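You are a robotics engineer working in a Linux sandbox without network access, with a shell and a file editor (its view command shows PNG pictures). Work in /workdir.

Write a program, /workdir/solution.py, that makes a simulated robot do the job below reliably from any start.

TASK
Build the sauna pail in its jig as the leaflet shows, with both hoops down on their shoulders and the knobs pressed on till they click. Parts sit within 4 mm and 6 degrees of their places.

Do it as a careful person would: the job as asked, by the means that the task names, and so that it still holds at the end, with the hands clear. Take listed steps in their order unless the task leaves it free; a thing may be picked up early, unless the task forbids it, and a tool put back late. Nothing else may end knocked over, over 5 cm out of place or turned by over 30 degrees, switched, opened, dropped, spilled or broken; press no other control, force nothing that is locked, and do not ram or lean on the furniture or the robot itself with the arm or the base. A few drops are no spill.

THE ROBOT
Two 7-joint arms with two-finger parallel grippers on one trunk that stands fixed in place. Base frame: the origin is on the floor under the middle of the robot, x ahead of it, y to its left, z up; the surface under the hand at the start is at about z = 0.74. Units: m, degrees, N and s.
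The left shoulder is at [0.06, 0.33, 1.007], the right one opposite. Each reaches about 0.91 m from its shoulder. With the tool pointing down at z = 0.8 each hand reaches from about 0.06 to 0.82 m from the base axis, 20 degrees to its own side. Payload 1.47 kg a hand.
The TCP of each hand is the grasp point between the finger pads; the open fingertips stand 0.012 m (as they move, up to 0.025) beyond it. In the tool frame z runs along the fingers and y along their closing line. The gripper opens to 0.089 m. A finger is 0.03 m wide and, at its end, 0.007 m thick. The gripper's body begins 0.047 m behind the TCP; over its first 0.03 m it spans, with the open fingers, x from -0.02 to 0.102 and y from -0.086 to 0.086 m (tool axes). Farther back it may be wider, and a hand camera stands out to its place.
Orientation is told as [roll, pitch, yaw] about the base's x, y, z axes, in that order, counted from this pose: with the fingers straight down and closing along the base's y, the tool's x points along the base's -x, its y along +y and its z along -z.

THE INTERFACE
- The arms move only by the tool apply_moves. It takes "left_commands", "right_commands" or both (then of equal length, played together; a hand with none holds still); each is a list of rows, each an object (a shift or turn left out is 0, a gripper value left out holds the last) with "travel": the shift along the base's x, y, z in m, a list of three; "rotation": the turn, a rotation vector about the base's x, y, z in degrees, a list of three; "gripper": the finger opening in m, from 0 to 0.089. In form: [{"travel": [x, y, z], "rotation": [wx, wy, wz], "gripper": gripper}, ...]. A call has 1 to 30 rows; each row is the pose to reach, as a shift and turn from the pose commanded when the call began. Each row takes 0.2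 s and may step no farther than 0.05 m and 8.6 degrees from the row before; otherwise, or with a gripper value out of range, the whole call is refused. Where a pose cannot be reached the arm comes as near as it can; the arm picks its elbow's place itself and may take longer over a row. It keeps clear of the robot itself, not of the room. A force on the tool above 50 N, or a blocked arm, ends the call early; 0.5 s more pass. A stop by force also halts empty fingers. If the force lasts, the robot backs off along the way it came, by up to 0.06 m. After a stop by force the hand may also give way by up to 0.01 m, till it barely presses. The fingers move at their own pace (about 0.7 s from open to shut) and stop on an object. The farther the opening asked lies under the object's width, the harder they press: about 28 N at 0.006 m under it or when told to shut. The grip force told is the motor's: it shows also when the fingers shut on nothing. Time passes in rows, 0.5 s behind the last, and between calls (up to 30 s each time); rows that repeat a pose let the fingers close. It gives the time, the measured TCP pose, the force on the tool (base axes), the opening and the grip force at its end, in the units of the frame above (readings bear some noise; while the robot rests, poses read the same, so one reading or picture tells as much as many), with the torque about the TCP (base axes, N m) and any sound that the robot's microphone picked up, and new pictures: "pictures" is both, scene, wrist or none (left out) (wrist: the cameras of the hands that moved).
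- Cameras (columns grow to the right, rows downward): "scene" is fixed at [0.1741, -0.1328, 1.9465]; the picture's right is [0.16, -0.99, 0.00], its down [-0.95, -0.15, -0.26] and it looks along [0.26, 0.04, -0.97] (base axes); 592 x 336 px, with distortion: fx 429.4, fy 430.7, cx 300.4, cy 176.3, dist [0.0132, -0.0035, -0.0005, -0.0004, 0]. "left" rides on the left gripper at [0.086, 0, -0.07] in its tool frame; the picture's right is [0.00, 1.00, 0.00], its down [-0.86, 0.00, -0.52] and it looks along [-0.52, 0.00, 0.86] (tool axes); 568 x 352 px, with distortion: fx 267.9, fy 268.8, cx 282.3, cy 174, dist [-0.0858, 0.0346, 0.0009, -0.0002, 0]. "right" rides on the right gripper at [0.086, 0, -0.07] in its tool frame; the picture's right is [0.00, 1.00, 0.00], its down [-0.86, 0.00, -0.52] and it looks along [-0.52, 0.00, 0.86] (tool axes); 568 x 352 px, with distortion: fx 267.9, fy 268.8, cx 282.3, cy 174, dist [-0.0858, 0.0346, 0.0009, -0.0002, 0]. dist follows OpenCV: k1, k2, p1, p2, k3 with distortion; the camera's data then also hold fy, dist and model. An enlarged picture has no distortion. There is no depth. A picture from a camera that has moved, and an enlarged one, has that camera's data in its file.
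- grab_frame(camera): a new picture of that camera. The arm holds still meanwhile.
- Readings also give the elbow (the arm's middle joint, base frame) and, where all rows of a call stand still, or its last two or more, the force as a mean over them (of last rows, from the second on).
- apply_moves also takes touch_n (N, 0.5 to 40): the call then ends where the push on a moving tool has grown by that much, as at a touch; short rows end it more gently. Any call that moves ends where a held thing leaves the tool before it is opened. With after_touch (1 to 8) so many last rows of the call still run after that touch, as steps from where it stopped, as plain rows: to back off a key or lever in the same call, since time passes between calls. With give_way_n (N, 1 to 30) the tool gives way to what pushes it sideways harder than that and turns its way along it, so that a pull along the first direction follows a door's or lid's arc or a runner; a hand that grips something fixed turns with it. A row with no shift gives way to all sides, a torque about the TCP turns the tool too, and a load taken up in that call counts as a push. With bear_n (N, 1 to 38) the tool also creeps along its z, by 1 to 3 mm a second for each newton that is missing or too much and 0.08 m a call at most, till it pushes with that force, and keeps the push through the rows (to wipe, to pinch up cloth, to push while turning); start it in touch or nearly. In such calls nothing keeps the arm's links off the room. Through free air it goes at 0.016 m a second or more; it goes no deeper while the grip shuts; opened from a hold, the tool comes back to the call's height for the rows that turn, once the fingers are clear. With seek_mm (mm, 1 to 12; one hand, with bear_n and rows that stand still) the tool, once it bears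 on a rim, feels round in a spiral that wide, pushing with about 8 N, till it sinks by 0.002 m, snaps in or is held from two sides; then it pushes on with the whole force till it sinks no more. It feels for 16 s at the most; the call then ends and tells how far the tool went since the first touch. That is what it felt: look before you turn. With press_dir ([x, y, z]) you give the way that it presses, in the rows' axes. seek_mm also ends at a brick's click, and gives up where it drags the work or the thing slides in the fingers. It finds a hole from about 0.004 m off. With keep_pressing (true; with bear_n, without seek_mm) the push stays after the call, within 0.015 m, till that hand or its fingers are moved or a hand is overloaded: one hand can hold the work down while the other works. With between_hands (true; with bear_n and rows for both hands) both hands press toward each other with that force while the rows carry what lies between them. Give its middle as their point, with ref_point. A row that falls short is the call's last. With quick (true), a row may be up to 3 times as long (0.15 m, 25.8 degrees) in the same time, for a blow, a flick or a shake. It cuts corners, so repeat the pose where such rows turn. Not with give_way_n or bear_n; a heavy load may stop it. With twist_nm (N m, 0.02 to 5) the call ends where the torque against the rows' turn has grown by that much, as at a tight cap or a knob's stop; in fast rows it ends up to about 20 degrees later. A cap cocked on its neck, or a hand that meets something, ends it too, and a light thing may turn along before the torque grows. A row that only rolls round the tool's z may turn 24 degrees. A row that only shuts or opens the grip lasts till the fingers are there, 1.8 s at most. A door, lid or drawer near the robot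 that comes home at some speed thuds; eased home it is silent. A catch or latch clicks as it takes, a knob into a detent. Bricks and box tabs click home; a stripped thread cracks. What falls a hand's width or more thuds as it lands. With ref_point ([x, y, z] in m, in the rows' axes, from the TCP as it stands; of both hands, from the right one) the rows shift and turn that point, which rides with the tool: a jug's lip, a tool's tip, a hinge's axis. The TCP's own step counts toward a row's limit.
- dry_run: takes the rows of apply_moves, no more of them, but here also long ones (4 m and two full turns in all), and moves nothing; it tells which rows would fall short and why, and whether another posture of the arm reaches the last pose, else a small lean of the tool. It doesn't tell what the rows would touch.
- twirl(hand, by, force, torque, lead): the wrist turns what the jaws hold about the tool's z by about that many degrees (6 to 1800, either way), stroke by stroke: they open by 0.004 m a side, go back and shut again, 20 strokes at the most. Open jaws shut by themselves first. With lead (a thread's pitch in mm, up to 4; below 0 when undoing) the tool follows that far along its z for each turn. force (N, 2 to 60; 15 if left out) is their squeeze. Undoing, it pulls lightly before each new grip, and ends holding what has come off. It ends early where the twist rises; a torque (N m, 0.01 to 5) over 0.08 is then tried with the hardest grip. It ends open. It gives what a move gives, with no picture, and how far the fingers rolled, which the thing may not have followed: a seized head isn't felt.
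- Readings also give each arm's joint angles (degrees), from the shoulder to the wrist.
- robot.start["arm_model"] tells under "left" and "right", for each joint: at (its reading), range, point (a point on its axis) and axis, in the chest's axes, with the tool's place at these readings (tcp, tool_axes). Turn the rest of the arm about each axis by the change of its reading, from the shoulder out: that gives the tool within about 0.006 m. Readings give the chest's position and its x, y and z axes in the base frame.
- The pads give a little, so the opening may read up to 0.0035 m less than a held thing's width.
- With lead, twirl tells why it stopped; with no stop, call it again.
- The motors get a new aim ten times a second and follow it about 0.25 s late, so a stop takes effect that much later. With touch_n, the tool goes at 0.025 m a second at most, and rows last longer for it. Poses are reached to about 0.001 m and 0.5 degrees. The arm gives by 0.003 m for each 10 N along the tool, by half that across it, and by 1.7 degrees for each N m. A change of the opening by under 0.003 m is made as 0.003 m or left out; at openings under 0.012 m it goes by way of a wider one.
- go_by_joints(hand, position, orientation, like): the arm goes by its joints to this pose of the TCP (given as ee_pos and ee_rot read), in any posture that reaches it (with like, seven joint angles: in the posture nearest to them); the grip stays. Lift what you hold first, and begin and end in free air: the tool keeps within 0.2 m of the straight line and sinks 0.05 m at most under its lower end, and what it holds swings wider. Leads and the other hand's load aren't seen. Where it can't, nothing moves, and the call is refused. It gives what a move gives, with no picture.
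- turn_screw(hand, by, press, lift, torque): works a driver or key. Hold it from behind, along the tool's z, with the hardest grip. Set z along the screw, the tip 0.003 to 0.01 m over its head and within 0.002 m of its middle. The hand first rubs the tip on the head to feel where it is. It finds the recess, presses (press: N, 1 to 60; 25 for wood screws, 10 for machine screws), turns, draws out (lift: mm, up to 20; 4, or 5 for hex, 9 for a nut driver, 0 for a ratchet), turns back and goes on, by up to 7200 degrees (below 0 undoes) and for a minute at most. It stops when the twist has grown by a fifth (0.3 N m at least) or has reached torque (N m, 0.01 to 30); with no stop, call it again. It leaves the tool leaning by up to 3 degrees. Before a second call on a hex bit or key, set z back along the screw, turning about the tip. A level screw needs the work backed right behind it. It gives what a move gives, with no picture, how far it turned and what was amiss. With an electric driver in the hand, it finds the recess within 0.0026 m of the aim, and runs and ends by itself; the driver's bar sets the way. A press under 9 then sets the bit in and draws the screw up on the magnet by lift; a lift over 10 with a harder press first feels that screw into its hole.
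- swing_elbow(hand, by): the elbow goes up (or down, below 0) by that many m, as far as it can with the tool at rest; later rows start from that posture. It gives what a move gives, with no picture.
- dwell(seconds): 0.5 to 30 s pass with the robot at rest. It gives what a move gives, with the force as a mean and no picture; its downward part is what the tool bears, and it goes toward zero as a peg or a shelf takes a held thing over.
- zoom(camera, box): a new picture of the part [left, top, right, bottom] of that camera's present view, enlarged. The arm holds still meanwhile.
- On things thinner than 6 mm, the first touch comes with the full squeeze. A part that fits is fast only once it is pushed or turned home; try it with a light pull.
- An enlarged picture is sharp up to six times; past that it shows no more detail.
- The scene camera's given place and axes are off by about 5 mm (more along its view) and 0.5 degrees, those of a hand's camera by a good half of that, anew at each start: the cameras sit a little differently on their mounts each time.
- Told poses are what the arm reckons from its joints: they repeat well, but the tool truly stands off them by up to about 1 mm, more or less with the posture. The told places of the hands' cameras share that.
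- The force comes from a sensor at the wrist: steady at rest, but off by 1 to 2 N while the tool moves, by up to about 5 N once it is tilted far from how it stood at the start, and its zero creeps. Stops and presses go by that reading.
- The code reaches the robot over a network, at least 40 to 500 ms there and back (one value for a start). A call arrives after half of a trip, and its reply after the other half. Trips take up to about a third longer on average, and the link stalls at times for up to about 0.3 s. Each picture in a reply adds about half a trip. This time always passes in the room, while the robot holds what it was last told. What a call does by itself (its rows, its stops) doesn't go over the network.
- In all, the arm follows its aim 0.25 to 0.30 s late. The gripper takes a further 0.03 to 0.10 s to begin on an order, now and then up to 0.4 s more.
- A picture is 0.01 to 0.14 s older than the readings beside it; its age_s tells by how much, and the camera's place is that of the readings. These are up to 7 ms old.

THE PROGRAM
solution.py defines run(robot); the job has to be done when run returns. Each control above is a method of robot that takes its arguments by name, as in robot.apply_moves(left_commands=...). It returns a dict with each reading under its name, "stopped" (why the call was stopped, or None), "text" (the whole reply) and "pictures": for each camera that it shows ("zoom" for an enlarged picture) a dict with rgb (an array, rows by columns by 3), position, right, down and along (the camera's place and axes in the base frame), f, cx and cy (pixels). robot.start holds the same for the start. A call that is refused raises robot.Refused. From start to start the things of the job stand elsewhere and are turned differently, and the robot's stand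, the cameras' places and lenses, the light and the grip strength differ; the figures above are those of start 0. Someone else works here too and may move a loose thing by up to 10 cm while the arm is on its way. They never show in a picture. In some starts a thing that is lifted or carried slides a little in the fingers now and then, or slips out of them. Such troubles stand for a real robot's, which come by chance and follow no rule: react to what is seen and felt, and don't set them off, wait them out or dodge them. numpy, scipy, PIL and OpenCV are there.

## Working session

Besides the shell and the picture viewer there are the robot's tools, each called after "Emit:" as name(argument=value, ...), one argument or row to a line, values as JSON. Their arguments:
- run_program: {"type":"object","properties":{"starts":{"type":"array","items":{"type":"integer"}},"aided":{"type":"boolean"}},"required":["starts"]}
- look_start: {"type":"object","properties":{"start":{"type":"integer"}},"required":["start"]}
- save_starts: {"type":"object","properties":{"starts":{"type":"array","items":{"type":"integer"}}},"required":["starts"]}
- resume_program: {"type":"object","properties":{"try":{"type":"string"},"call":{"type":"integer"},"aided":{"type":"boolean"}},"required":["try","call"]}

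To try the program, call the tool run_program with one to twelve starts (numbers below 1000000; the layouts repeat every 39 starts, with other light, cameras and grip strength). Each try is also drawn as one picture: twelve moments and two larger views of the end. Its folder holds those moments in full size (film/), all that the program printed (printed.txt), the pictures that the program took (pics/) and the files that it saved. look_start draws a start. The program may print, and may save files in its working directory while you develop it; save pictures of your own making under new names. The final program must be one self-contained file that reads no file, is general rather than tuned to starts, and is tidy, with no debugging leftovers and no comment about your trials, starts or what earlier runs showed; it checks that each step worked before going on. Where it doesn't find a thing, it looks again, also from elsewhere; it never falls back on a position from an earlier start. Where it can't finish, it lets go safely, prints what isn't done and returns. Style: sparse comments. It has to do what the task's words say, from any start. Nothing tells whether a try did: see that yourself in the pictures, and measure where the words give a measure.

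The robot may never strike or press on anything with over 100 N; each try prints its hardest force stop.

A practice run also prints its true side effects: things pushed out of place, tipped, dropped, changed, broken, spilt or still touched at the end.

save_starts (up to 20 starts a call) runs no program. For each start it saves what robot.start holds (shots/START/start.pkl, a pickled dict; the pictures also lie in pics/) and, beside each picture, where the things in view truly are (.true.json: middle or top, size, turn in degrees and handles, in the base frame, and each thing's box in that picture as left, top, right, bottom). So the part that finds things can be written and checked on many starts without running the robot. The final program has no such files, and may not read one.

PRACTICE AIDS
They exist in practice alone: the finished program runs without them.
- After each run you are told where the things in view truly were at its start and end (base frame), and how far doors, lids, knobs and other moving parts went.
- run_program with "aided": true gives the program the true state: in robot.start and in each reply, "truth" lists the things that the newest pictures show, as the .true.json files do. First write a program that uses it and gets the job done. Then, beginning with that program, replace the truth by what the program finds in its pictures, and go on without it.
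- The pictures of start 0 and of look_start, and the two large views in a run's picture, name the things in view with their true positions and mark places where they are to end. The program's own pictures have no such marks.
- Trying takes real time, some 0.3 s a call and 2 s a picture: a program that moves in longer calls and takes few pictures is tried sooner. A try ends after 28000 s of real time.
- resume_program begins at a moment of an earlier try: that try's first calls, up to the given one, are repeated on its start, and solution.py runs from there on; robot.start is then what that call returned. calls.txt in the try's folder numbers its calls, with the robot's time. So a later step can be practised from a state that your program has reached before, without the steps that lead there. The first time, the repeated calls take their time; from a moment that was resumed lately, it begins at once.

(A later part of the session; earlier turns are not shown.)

```bash
cd /workdir && ls && wc -l src/*.py dev.py && cat src/a_base.py
```

```text
both.sh
both7.sh
c1.py
c2.py
c3.py
c4.py
c5.py
c6.py
c7.py
cal.pkl
col.pkl
dev.py
devlib.py
ed.py
exp.py
feat.pkl
feat2.pkl
geo.py
jigs.pkl
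mk.sh
mont.py
off3.pkl
off3b.pkl
ov.py
par.sh
pics
pl.py
rect.py
runs
sh.py
shots
solution.py
src
st.py
start0
t1.py
t10.py
t11.py
t12.py
t13.py
t14.py
t2.py
t3.py
t4.py
t5.py
t6.py
t7.py
t8.py
t9.py
train.py
tx.py
v
x1.py
   166 src/a_base.py
    98 src/b_solid.py
    77 src/c_parts.py
    51 src/c_tints.py
   259 src/d_view.py
   439 src/e_scene.py
   134 src/f_rig.py
   364 src/g_plan.py
   139 src/h_look.py
   223 src/i_hand.py
   341 src/j_job.py
    71 dev.py
  2362 total
"""Builds the stave pail in its jig: staves, two hoops, handle bar and knobs, in the leaflet's order."""
import contextlib
import functools
import itertools

import cv2
import numpy as np
from scipy import ndimage
from scipy.spatial import ConvexHull, cKDTree
from scipy.spatial.transform import Rotation

HANDS = ('left', 'right')
UP = np.array([0.0, 0.0, 1.0])
MM = 1e-3
TABLE = 0.74


class Mishap(Exception):
    """A step went wrong; the table needs a new look."""


# ---------------------------------------------------------------- poses

def unit(v):
    v = np.asarray(v, float)
    return v / np.maximum(np.linalg.norm(v, axis=-1, keepdims=True), 1e-12)


def turn(vector):
    """Rotation matrix of a rotation vector in degrees."""
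    return cv2.Rodrigues(np.radians(np.asarray(vector, float)))[0]


def rx(a):
    return turn([a, 0, 0])


def ry(a):
    return turn([0, a, 0])


def rz(a):
    return turn([0, 0, a])


def rotvec(R):
    return Rotation.from_matrix(R).as_rotvec(degrees=True)


def pose(p=(0, 0, 0), R=None):
    T = np.eye(4)
    T[:3, 3] = p
    if R is not None:
        T[:3, :3] = R
    return T


def inv(T):
    return pose(-T[:3, :3].T @ T[:3, 3], T[:3, :3].T)


def put(T, points):
    return np.asarray(points) @ T[:3, :3].T + T[:3, 3]


def shifted(T, d):
    return pose(T[:3, 3] + d, T[:3, :3])


def gap(A, B):
    """Distance and angle between two poses."""
    return np.linalg.norm(A[:3, 3] - B[:3, 3]), np.linalg.norm(rotvec(A[:3, :3] @ B[:3, :3].T))


def blend(A, B, s):
    w = rotvec(B[:3, :3] @ A[:3, :3].T)
    return pose(A[:3, 3] + s * (B[:3, 3] - A[:3, 3]), turn(s * w) @ A[:3, :3])


def heading(v):
    return np.degrees(np.arctan2(v[1], v[0]))


def wrap(a, period=360.0):
    return (a + period / 2) % period - period / 2


DOWN = np.diag([-1.0, 1.0, -1.0])
MOUNT = pose([0.086, 0, -0.07], ry(-31.2) @ rz(90))
REACH = 0.638       # shoulder to wrist


# ---------------------------------------------------------------- arm model

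class Arm:
    """Forward and inverse kinematics, for many postures at once."""

    def __init__(self, start, hand):
        m = start['arm_model'][hand]
        chest = pose(start['chest position'], np.array(start['chest axes']).T)
        self.at = np.array(m['at'])
        self.range = np.array(m['range'])
        self.point = put(chest, m['point'])
        self.axis = unit(np.array(m['axis']) @ chest[:3, :3].T)
        self.tool = chest @ pose(m['tcp'], Rotation.from_matrix(np.array(m['tool_axes']).T).as_matrix())
        self.cross = np.array([np.cross(np.eye(3), a) for a in self.axis])
        self.sign = np.sign(self.axis[0, 2])

    def forward(self, q):
        q = np.radians(np.atleast_2d(q) - self.at)
        n = len(q)
        R, t = np.tile(np.eye(3), (n, 1, 1)), np.zeros((n, 3))
        points, axes = np.empty((n, 7, 3)), np.empty((n, 7, 3))
        for j, K in enumerate(self.cross):
            points[:, j], axes[:, j] = R @ self.point[j] + t, R @ self.axis[j]
            R = R @ (np.eye(3) + np.sin(q[:, j, None, None]) * K + (1 - np.cos(q[:, j, None, None])) * (K @ K))
            t = points[:, j] - R @ self.point[j]
        T = np.tile(np.eye(4), (n, 1, 1))
        T[:, :3, :3], T[:, :3, 3] = R @ self.tool[:3, :3], R @ self.tool[:3, 3] + t
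        return T, points, axes

    def inverse(self, goals, q):
        """Postures near q for these tool poses, and which were reached. The third joint stays."""
        goals = np.reshape(goals, (-1, 4, 4))
        q = np.array(np.broadcast_to(q, (len(goals), 7)), float)
        weight = np.array([1, 1, 0, 1, 1, 1, 1.0])
        for _ in range(25):
            T, points, axes = self.forward(q)
            w = Rotation.from_matrix(goals[:, :3, :3] @ T[:, :3, :3].transpose(0, 2, 1)).as_rotvec()
            error = np.c_[goals[:, :3, 3] - T[:, :3, 3], 0.3 * w]
            miss = np.linalg.norm(error, axis=1)
            if miss.max() < 1e-4:
                break
            J = np.concatenate([np.cross(axes, T[:, None, :3, 3] - points), 0.3 * axes], 2) * weight[:, None]
            dq = (J @ np.linalg.solve(J.transpose(0, 2, 1) @ J + 1e-4 * np.eye(6), error[..., None]))[..., 0] * weight
            q += np.degrees(dq * np.minimum(1, 0.5 / (np.abs(dq).max(1, keepdims=True) + 1e-9)))
            q[:, [1, 3]] = np.clip(q[:, [1, 3]], self.range[[1, 3], 0], self.range[[1, 3], 1])
        return q, miss < 1e-3

    def slack(self, q):
        return np.minimum(q - self.range[:, 0], self.range[:, 1] - q).min(-1)

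    def stretch(self, T):
        """How far the wrist is from the shoulder in this tool pose."""
        x, y, z = (T[:3, 3] - self.point[0]) @ T[:3, :3]
        return np.hypot(z - 0.247, np.hypot(x, y) - 0.076)

    def eased(self, T, pivot=None):
        """The tool pose, leaning toward the shoulder about a pivot as far as the reach demands."""
        pivot = T[:3, 3] if pivot is None else pivot
        axis = unit(np.cross(UP, self.point[0] - pivot))
        leans = (pose(pivot, turn(lean * axis)) @ shifted(T, -pivot) for lean in np.arange(0, 45, 0.5))
        return next((lean for lean in leans if self.stretch(lean) < REACH), T)

    def postures(self, goals):
        """Elbow-up postures for these tool poses, and which of them are possible."""
        goals = np.reshape(goals, (-1, 4, 4))
        wrist = goals[:, :3, 3] - 0.25 * goals[:, :3, 2] - self.point[0]
        q = np.tile([0, 0, 0, 100, 0, 80, 0.0], (len(goals), 1))
        q[:, 0] = self.sign * np.degrees(np.arctan2(wrist[:, 1], wrist[:, 0]))
        T, _, axes = self.forward(q)
        w = Rotation.from_matrix(goals[:, :3, :3] @ T[:, :3, :3].transpose(0, 2, 1)).as_rotvec(degrees=True)
        q[:, 6] = (w * axes[:, 6]).sum(1)
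        q, ok = self.inverse(goals, q)
        q[:, [0, 4, 6]] = wrap(q[:, [0, 4, 6]])
        return q, ok & (self.slack(q) > 4)
```

```bash
cd /workdir && cat src/b_solid.py src/c_parts.py && head -c 600 src/c_tints.py
```

```text
# ---------------------------------------------------------------- solids

FELT, PALE, BROWN, RED, DARK, PAPER, COPPER, PINE = range(8)


class Solid:
    """Convex pieces, each spanned by a lower and an upper ring of corners (mm, counter-clockwise)."""

    def __init__(self, pieces, colour, spacing=4.0, sheen=None):
        self.colour, self.sheen = colour, sheen or colour
        self.pieces = [np.array(p, float) * MM for p in pieces]
        self.corners = np.concatenate([p.reshape(-1, 3) for p in self.pieces])
        self.middle = (self.corners.min(0) + self.corners.max(0)) / 2
        self.radius = np.linalg.norm(self.corners - self.middle, axis=1).max()
        self.planes = np.tile([0, 0, 0, -1.0], (len(pieces), max(p.shape[1] for p in self.pieces) + 2, 1))
        edges, skin = [], []
        for planes, (low, high) in zip(self.planes, self.pieces):
            low2, high2 = np.roll(low, -1, 0), np.roll(high, -1, 0)
            side = unit(np.cross(high2 - low, high - low2))
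            cap = unit(np.cross(low - low.mean(0), low2 - low.mean(0)).sum(0))
            normals = np.r_[side, [cap, -cap]]
            planes[:len(normals)] = np.c_[normals, -(np.r_[low, high] @ normals.T).max(0)]
            for i in range(len(low)):
                edges += [(low[i], high[i], side[i], side[i - 1]), (low[i], low2[i], side[i], -cap),
                          (high[i], high2[i], side[i], cap)]
            layers = int(np.linalg.norm(high - low, axis=1).max() / (spacing * MM)) + 2
            for s in np.linspace(0, 1, layers):
                ring = low + s * (high - low)
                skin += [spread(a, b, spacing * MM) for a, b in zip(ring, np.roll(ring, -1, 0))]
                if s in (0, 1):
                    skin += [spread(a, ring.mean(0), spacing * MM) for a in np.concatenate(skin[-len(ring):])]
        skin = np.concatenate(skin)
        self.skin = skin[np.unique(np.round(skin / (0.7 * spacing * MM)), axis=0, return_index=True)[1]]
        self.skin = np.r_[self.corners, self.skin]
        rows = []
        for a, b, n1, n2 in edges:
            rows += [(p, unit(b - a), n1, n2) for p in spread(a, b, 0.6 * spacing * MM)]
        p, t, n1, n2 = np.array(rows).transpose(1, 0, 2)
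        free = (self.distance(p + 0.3 * MM * (n1 - n2)) > 0) & (self.distance(p + 0.3 * MM * (n2 - n1)) > 0)
        self.edge, self.tangent, self.n1, self.n2 = p[free], t[free], n1[free], n2[free]
        self.sharp = (self.n1 * self.n2).sum(1) < 0.7

    def core(self):
        """Points spread through the inside."""
        points = np.random.default_rng(0).uniform(self.corners.min(0), self.corners.max(0), (8000, 3))
        return points[self.distance(points) < -0.6 * MM][:180]

    def distance(self, points):
        """Signed distance, somewhat short near corners."""
        return (self.planes[..., :3] @ points.T + self.planes[..., 3:]).max(1).min(0)

    def hides(self, eye, points):
        """Which points lie behind this solid, as seen from the eye."""
        normals = self.planes[..., :3].transpose(1, 0, 2)
        rate = normals @ (points - eye).T + 1e-15
        cut = -(normals @ eye + self.planes[..., 3].T)[..., None] / rate
        enter, leave = np.where(rate < 0, cut, 0).max(0), np.where(rate > 0, cut, 1).min(0)
        return (enter < np.minimum(leave, 1)).any(0)


def spread(a, b, step):
    n = max(1, int(round(np.linalg.norm(b - a) / step)))
    return a + (np.arange(n)[:, None] + 0.5) / n * (b - a)


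def oblong(x0, x1, y0, y1, z):
    return [(x0, y0, z), (x1, y0, z), (x1, y1, z), (x0, y1, z)]


def box(x0, x1, y0, y1, z0, z1):
    return [oblong(x0, x1, y0, y1, z0), oblong(x0, x1, y0, y1, z1)]


def circle(r, z, n=20, x=0.0):
    a = np.arange(n) * 2 * np.pi / n
    return np.c_[x + r * np.cos(a), r * np.sin(a), np.full(n, z)]


def tube(inner, outer, z0, z1, n):
    rings = [(circle(inner, z, n), circle(outer, z, n)) for z in (z0, z1)]
    return [[[a[i - 1], b[i - 1], b[i], a[i]] for a, b in rings] for i in range(n)]


class Thing:
    def __init__(self, kind, T, solid=None):
        self.kind, self.T, self.solid = kind, T, solid or SOLIDS[kind]
        self.quality = self.cover = 0.0
        self.seated = kind not in ('wide', 'narrow', 'knob')

    @property
    def middle(self):
        return put(self.T, self.solid.middle)

    def skin(self):
        return put(self.T, self.solid.skin)


# ---------------------------------------------------------------- the kit, in mm

APOTHEM = 68.7      # pail's axis to a stave's inner face, at its foot
PITCH = 360 / 14
LEAN = 1.6          # degrees by which the inner face leans inward
GROOVE_FLOOR = 10.0
RACK_FLOOR = 10.0
SHORT_HEIGHT, NECK_TOP, TALL_HEIGHT = 125.0, 175.0, 199.0
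PEG_X = 0.7
SHOULDER = {'wide': 31.3, 'narrow': 95.2}
HOOP_RADIUS = {'wide': 84.85, 'narrow': 79.35}
HOOP_HEIGHT, BAR_HEIGHT, KNOB_HEIGHT = 17.0, 14.0, 18.0
RACK_SLOTS = 46.33 * np.arange(-3, 4)


def stave_pieces():
    """The origin is the middle of the inner face's lower edge; x points out of the pail."""
    def ring(z, thickness, chamfer=0.0):
        inner = APOTHEM - z * np.tan(np.radians(LEAN)) + chamfer
        outer, half = APOTHEM + thickness - chamfer, np.pi / 14
        y = inner * np.tan(half) - 0.2 - chamfer
        arc = np.linspace(-1, 1, 5) * (half - (0.2 + chamfer) / outer)
        return [(inner - APOTHEM, y, z), (inner - APOTHEM, -y, z)] + \
               [(outer * np.cos(a) - APOTHEM, outer * np.sin(a), z) for a in arc]
    return [[ring(0.4, 17.1), ring(30, 16.2)], [ring(30, 13.65), ring(48.5, 13.65)],
            [ring(48.5, 13.65), ring(95, 10.95)], [ring(95, 8.45), ring(113.5, 8.45)],
            [ring(113.5, 8.45), ring(124.6, 6.8, 0.2)]]


def rack_pieces():
    x = np.r_[RACK_SLOTS[0] - 19.8, np.c_[RACK_SLOTS - 9.6, RACK_SLOTS + 9.6].ravel(), RACK_SLOTS[-1] + 19.8]
    return [box(x[0], x[-1], -28, 28, 0, RACK_FLOOR)] + [box(a, b, -28, 28, RACK_FLOOR, 26.6) for a, b in x.reshape(-1, 2)]


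SOLIDS = {
    'short': Solid(stave_pieces(), PALE, sheen=PINE),
    'tall': Solid(stave_pieces() + [[oblong(-2.4, 4.8, -13.6, 13.6, 124.6), oblong(-4.2, 5.6, -11, 11, NECK_TOP)],
                                    [circle(4, NECK_TOP, 12, PEG_X), circle(3.9, TALL_HEIGHT - 0.4, 12, PEG_X)]], RED),
    'wide': Solid(tube(83.75, 86.0, 0, HOOP_HEIGHT, 40), RED, 5, COPPER),
    'narrow': Solid(tube(78.25, 80.5, 0, HOOP_HEIGHT, 40), RED, 5, COPPER),
    'bar': Solid([box(-83, 83, -11, 11, 0, BAR_HEIGHT)], RED),
    'knob': Solid([[circle(11, 0), circle(11, 15)], [circle(11, 15), circle(5, KNOB_HEIGHT)]], DARK, 2.5),
    'base': Solid([[circle(70, 20, 14), circle(70, 31.6, 14)]], PALE),
    'rim': Solid(tube(86.6, 100.8, 0, 27.7, 28), BROWN, 5),
    'floor': Solid([[circle(87, 0, 28), circle(87, GROOVE_FLOOR, 28)], box(-120, 120, -11, 11, 0, 5)], BROWN, 8),
    'rack': Solid(rack_pieces(), BROWN, 5),
    'leaflet': Solid([[oblong(0, 4, -214, 214, 0), oblong(150, 154, -214, 214, 265)]], PAPER, 9),
}
SOLIDS['neck'] = Solid([piece / MM for piece in SOLIDS['tall'].pieces[5:]], RED, 2)
JIG = ('base', 'rim', 'floor')
NAMES = {'short': 'short stave', 'tall': 'tall stave', 'wide': 'wide hoop', 'narrow': 'narrow hoop',
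         'bar': 'handle bar', 'knob': 'knob'}


def fingertip(opening):
    """How far the fingertips stand beyond the TCP; they swing on links of 55 mm."""
    return np.sqrt(0.055 ** 2 - (opening / 2 - 0.009) ** 2) - 0.030


@functools.cache
def gripper_solid(width):
    half, tip = width / 2, fingertip(width * MM) / MM
    swing = np.arcsin((half - 9) / 55) + np.radians(30)
    y, z = 35 + 59 * np.sin(swing), -100 + 59 * np.cos(swing)
    knuckle = [(half, tip - 48), (10, -100), (45, -100), (y + 3, z - 3), (y, z + 3), (half + 18, tip - 46)]
    finger = [box(-15.5, 15.5, half, half + 7, tip - 48, tip), box(-10, 10, half, half + 13, tip - 50, tip - 10),
              [[(x, y, z) for y, z in knuckle] for x in (-17, 17)]]
    body = [[oblong(-38, 38, -50, 50, -150), oblong(-23, 26, -53, 53, -46)], box(-58, -30, -15, 15, -122, -85),
            box(68, 110, -14, 14, -104, -66), [oblong(25, 45, -6, 6, -135), oblong(75, 95, -6, 6, -90)],
            [circle(48, -290, 8), circle(48, -150, 8)]]
    return Solid(finger + [np.array(piece) * [-1, -1, 1] for piece in finger] + body, DARK, 25)


def gripper(opening):
    return gripper_solid(2 * round(opening / (2 * MM)))


# ---------------------------------------------------------------- colours

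# Log red/green, blue/green and green, less the felt's: class, share, mean, spread, correlations.
TINTS = (
    (FELT, 0.04, (0.020, -0.009, -0.37), (0.022, 0.017, 0.23), (-0.18, -0.55, 0.25)),
    (FELT, 1.46, (0.000, -0.002, 0.03), (0.017, 0.015, 0.27), (-0.08, -0.46, 0.04)),
    (PALE, 0.02, (0.153, -0.227, -0.65), (0.035, 0.066, 0.41), (-0.48, -0.15, -0.55)),
    (PALE, 0.52, (0.185, -0.335, -0.04), (0.033, 0.039, 0.23), (-0.66, -0.42, 0.13)),
    (PALE, 0.46, (0.123, -0.272, 0.44), (0.034, 0.035, 0.16), (-0.67, 
```

```bash
cd /workdir && cat src/d_view.py
```

```text
# ---------------------------------------------------------------- pictures

class Camera:
    """What is learnt about a camera: how it truly sits against its told place, and where that is on the tool."""

    def __init__(self, name):
        self.name, self.offset, self.mounts, self.swatches = name, np.eye(4), [], []
        self.f = self.c = self.dist = self.size = None

    @property
    def mount(self):
        mean = np.mean(self.mounts[:40], 0)
        return pose(mean[:3, 3], Rotation.from_matrix(mean[:3, :3]).as_matrix())

    @property
    def felt(self):
        """The tint of the table's felt, the bluest thing on it."""
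        swatches = np.concatenate(self.swatches)
        blue = swatches[:, 1] - swatches[:, 0]
        return np.median(swatches[blue > np.percentile(blue, 62)], 0)

    def raw_pixels(self, tool, points):
        p = put(inv(tool @ self.mount @ self.offset), points)
        xy = np.clip(p[:, :2] / np.maximum(p[:, 2:], 0.02), -1.3, 1.3)
        r2 = (xy * xy).sum(1, keepdims=True)
        return xy * (1 + self.dist[0] * r2 + self.dist[1] * r2 * r2) * self.f + self.c


class View:
    """A picture without distortion, with its camera's pose."""

    def __init__(self, picture, camera, tool, opening):
        self.camera = camera
        self.f = np.array([picture['f'], picture.get('fy', picture['f'])])
        self.c = np.array([picture['cx'], picture['cy']])
        self.rgb = np.ascontiguousarray(picture['rgb'])
        self.size = np.array(self.rgb.shape[1::-1])
        if 'dist' in picture:
            camera.f, camera.c, camera.dist, camera.size = self.f, self.c, np.array(picture['dist'], float), self.size
            K = np.array([[self.f[0], 0, self.c[0]], [0, self.f[1], self.c[1]], [0, 0, 1]])
            self.rgb = cv2.undistort(self.rgb, K, camera.dist)
        axes = np.array([picture['right'], picture['down'], picture['along']], float).T
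        self.told = pose(picture['position'], Rotation.from_matrix(axes).as_matrix())
        camera.mounts.append(inv(tool) @ self.told)
        self.tone = np.sqrt(cv2.GaussianBlur(self.rgb.astype(np.float32), (0, 0), 0.7) + 12)
        self.blind = np.zeros(self.rgb.shape[:2], np.uint8)
        for piece in gripper(opening).pieces[:6]:
            uv = self.project(put(self.tool, piece.reshape(-1, 3)), self.told)
            cv2.fillConvexPoly(self.blind, cv2.convexHull(np.clip(uv, -9999, 9999).astype(np.int32)), 1)
        self.blind = cv2.dilate(self.blind, np.ones((3, 3)), iterations=int(self.f[0] / 130)) > 0
        if 'dist' in picture and len(camera.swatches) < 10:
            v, u, _, seen = self.pixels(grid((0.3, 0.75), (-0.55, 0.55), TABLE, 0.01).reshape(-1, 3))
            camera.swatches.append(tints(self.rgb[v[seen], u[seen]]))
        self.patches, self.staged = {}, []
        self.label = self.depth = self.gains = None

    def odds(self):
        return colour_odds(cv2.GaussianBlur(self.rgb.astype(np.float32), (0, 0), 0.6), self.camera.felt)

    def felt(self):
        return (self.odds[FELT] > 128) & (self.rgb.max(-1) < 245)

    @property
    def T(self):
        return self.told @ self.camera.offset

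    @property
    def tool(self):
        return self.told @ inv(self.camera.mount)

    def local(self, points):
        return put(inv(self.T), points)

    def project(self, points, T=None):
        p = put(inv(self.T if T is None else T), points)
        return p[..., :2] / np.maximum(p[..., 2:], 1e-3) * self.f + self.c

    def inside(self, uv, border=2):
        return ((uv >= border) & (uv <= self.size - 1 - border)).all(-1)

    def pixels(self, points):
        """Row, column and depth of the points, and which of them are in sight."""
        p = self.local(points)
        uv = p[:, :2] / np.maximum(p[:, 2:], 1e-3) * self.f + self.c
        u, v = np.clip(np.rint(uv), 0, self.size - 1).astype(int).T
        return v, u, p[:, 2], self.inside(uv) & ~self.blind[v, u]

    def rays(self, low, high):
        """The rays, at depth one, through a window of pixels."""
        x, y = (((np.arange(low[i], high[i]) - self.c[i]) / self.f[i]).astype(np.float32) for i in (0, 1))
        return x[None, :], y[:, None]

    def patch(self, thing):
        """The window that a thing covers, and its depth there."""
        key = thing.kind, thing.T.tobytes(), self.camera.offset.tobytes()
        if key not in self.patches:
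            T = inv(self.T) @ thing.T
            windows = []
            for piece, planes in zip(thing.solid.pieces, thing.solid.planes):
                p = put(T, piece.reshape(-1, 3))
                uv = p[:, :2] / np.maximum(p[:, 2:], 0.01) * self.f + self.c
                low, high = np.maximum(uv.min(0), 0).astype(int), np.minimum(uv.max(0) + 2, self.size).astype(int)
                if (high > low).all():
                    windows.append((low, high, (planes @ inv(T)).astype(np.float32)))
            first = np.min([w[0] for w in windows] or [(0, 0)], 0)
            last = np.max([w[1] for w in windows] or [(0, 0)], 0)
            depth = np.full((last - first)[::-1], np.inf, np.float32)
            for low, high, planes in windows:
                x, y = self.rays(low, high)
                a, b, c, d = planes.T[:, :, None, None]
                rate = a * x + b * y + c
                cut = -d / np.where(rate == 0, np.float32(1e-12), rate)
                enter, leave = np.where(rate < 0, cut, 0).max(0), np.where(rate >= 0, cut, np.inf).min(0)
                part = depth[window(low - first, high - first)]
                np.minimum(part, np.where(enter < leave, enter, np.inf), out=part)
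            if len(self.patches) > 80:
                self.patches.clear()
            self.patches[key] = window(first, last), depth
        return self.patches[key]

    def stage(self, things):
        """Works out which of these things each pixel should show, and at what depth."""
        self.staged = list(things)
        self.label = np.full(self.blind.shape, -1, np.int8)
        self.depth = np.full(self.blind.shape, np.inf, np.float32)
        for index, thing in enumerate(self.staged):
            where, depth = self.patch(thing)
            self.label[where][depth < self.depth[where]] = index
            np.minimum(self.depth[where], depth, out=self.depth[where])
        return self

    def area(self, thing):
        """The pixels that lie well within a staged thing."""
        return (cv2.erode(np.uint8(self.label == self.staged.index(thing)), None) > 0) & ~self.blind

    def gain(self, thing):
        """The evidence for a thing that isn't staged, summed over the area that it would show; and that area."""
        where, depth = self.patch(thing)
        seen = (depth < self.depth[where]) & ~self.blind[where]
        alike = np.array([other.solid.colour == thing.solid.colour for other in self.staged] + [False])
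        gains, behind = self.gains[thing.solid.colour][where][seen], alike[self.label[where][seen]]
        area = (depth[seen] / self.f[0]) ** 2
        return np.where(behind, np.minimum(gains, 0), gains) @ area, area[~behind].sum()

    def shows(self, thing, points, slack=3 * MM):
        """Which of a thing's points no other staged thing hides."""
        v, u, depth, seen = self.pixels(points)
        own = self.staged.index(thing) if thing in self.staged else -2
        return seen & ((self.label[v, u] == own) | (self.depth[v, u] > depth - slack))


def grid(xs, ys, z, step):
    x, y = np.meshgrid(np.arange(*xs, step), np.arange(*ys, step), indexing='ij')
    return np.stack([x, y, np.full_like(x, z)], -1)


def window(low, high):
    return slice(low[1], high[1]), slice(low[0], high[0])


def sample(image, uv):
    uv = uv.astype(np.float32)
    return cv2.remap(image, uv[..., 0], uv[..., 1], cv2.INTER_LINEAR, borderMode=cv2.BORDER_REPLICATE)


def thinned(index, most):
    return index[np.linspace(0, len(index) - 1, min(len(index), most)).astype(int)]


def visible_edges(thing, view, most=120):
    """Indices of the edge points in sight, and which of them lie on the outline."""
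    solid = thing.solid
    eye = put(inv(thing.T), view.T[:3, 3])
    sight = unit(eye - solid.edge)
    a, b = (solid.n1 * sight).sum(1), (solid.n2 * sight).sum(1)
    outline = a * b <= 0
    index = np.flatnonzero(outline | (solid.sharp & (a > 0.15) & (b > 0.15)))
    index = thinned(index[view.shows(thing, put(thing.T, solid.edge[index]))], 2 * most)
    lifted = solid.edge[index] + 0.4 * MM * unit(solid.n1[index] + solid.n2[index])
    index = thinned(index[~solid.hides(eye, lifted)], most)
    return index, outline[index]


def match_edges(thing, view, index, outline, reach):
    """For each edge point the likeliest edge in the picture within reach (m): its pixel, normal and merit."""
    solid, R = thing.solid, thing.T[:3, :3]
    points = put(thing.T, solid.edge[index])
    uv = view.project(points)
    along = unit(view.project(points + MM * solid.tangent[index] @ R.T) - uv)
    normal = along[:, ::-1] * [1, -1]
    out = view.project(points + MM * (solid.n1[index] + solid.n2[index]) @ R.T) - uv
    normal *= np.where((normal * out).sum(1) < 0, -1, 1)[:, None]
    span = float(np.clip(reach * view.f[0] / np.median(view.local(points)[:, 2]), 1.6, 30))
    steps = np.arange(-np.ceil(span) - 3, np.ceil(span) + 3.1, 0.5)
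    line = uv[:, None] + steps[:, None] * normal[:, None]
    tone = sum(sample(view.tone, line + s * along[:, None]) for s in (-1.2, 0, 1.2)) / 3
    slope = np.linalg.norm(tone[:, 2:] - tone[:, :-2], axis=2)
    before, here, after = slope[:, :-2], slope[:, 1:-1], slope[:, 2:]
    steps, line = steps[2:-2], line[:, 2:-2]
    merit = here ** 2 / (here ** 2 + 0.45 ** 2) * ((here >= before) & (here > after)) * view.inside(line)
    within, beyond = (sample(view.odds[solid.sheen], line + s * normal[:, None]) / 255 for s in (-1.8, 2.5))
    merit *= (0.15 + 0.85 * within) * np.where(outline[:, None], 1 - 0.45 * beyond, 0.3 + 0.4 * beyond)
    best = (merit * np.exp(-0.5 * (steps / (0.7 * span)) ** 2) * (np.abs(steps) <= span + 0.5)).argmax(1)
    pick = np.arange(len(index)), best
    bend = np.minimum(before[pick] - 2 * here[pick] + after[pick], -1e-6)
    offset = steps[best] + np.clip(0.25 * (before[pick] - after[pick]) / bend, -0.25, 0.25)
    return uv + offset[:, None] * normal, normal, merit[pick] * (best > 0)


def nudge(x):
    return pose(x[:3], turn(np.degrees(x[3:])))


def refine(things, views, leeway, reaches=(4, 2, 1), frame=None, cameras=(), most=120):
    """Moves the things as one until their edges meet the pictures', and tells how well they do.

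    The leeway is how far they may well be off along (mm) and about (degrees) the frame's axes.
    The cameras named have their offsets fitted too.
    """
    frame = pose(things[0].middle) if frame is None else frame
    starts, offsets = [inv(frame) @ thing.T for thing in things], [camera.offset for camera in cameras]
    leeway = np.r_[leeway, np.tile([4, 4, 4, 0.5, 0.5, 0.5], len(cameras))]
    stiffness = (np.maximum(leeway, 1e-3) * np.tile([MM] * 3 + [np.pi / 180] * 3, 1 + len(cameras))) ** -2.0
    x, quality = np.zeros(len(leeway)), 0.0
    for reach in reaches:
        matches = []
        for view, thing in itertools.product(views, things):
            index, outline = visible_edges(thing, view, most)
            if len(index) >= 6:
                matches.append((view, thing, index, *match_edges(thing, view, index, outline, reach * MM)))
        for _ in range(3 * bool(matches)):
            H, g, fits = np.diag(stiffness), -stiffness * x, []
            for view, thing, index, uv, normal, merit in matches:
                points = put(thing.T, thing.solid.edge[index])
                p = view.local(points)
                scale = view.f[0] / p[:, 2]
                miss = ((p[:, :2] / p[:, 2:] * view.f + view.c - uv) * normal).sum(1) / scale
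                slope = np.c_[normal, -(normal * p[:, :2]).sum(1) / p[:, 2]]
                lever = (points - frame[:3, 3]) @ frame[:3, :3] - x[:3]
                push = slope @ view.T[:3, :3].T @ frame[:3, :3]
                J = np.zeros((len(p), len(x)))
                J[:, :6] = np.c_[push, np.cross(lever, push)]
                if view.camera in cameras:
                    k = 6 + 6 * cameras.index(view.camera)
                    J[:, k:k + 6] = -np.c_[slope, np.cross(p, slope)]
                noise = np.hypot(0.4 / scale, 0.25 * MM)
                weight = merit / (1 + (miss / np.maximum(noise, 0.35 * reach * MM)) ** 2) / noise ** 2 * 0.3
                H, g = H + (J.T * weight) @ J, g - J.T @ (weight * miss)
                fits.append(merit * np.exp(-0.5 * (miss / (1.5 * noise)) ** 2))
            x, quality = x + np.linalg.solve(H, g), np.concatenate(fits).mean()
            for thing, start in zip(things, starts):
                thing.T = frame @ nudge(x[:6]) @ start
            for k, (camera, offset) in enumerate(zip(cameras, offsets)):
                camera.offset = offset @ nudge(x[6 + 6 * k:12 + 6 * k])
    return quality
```

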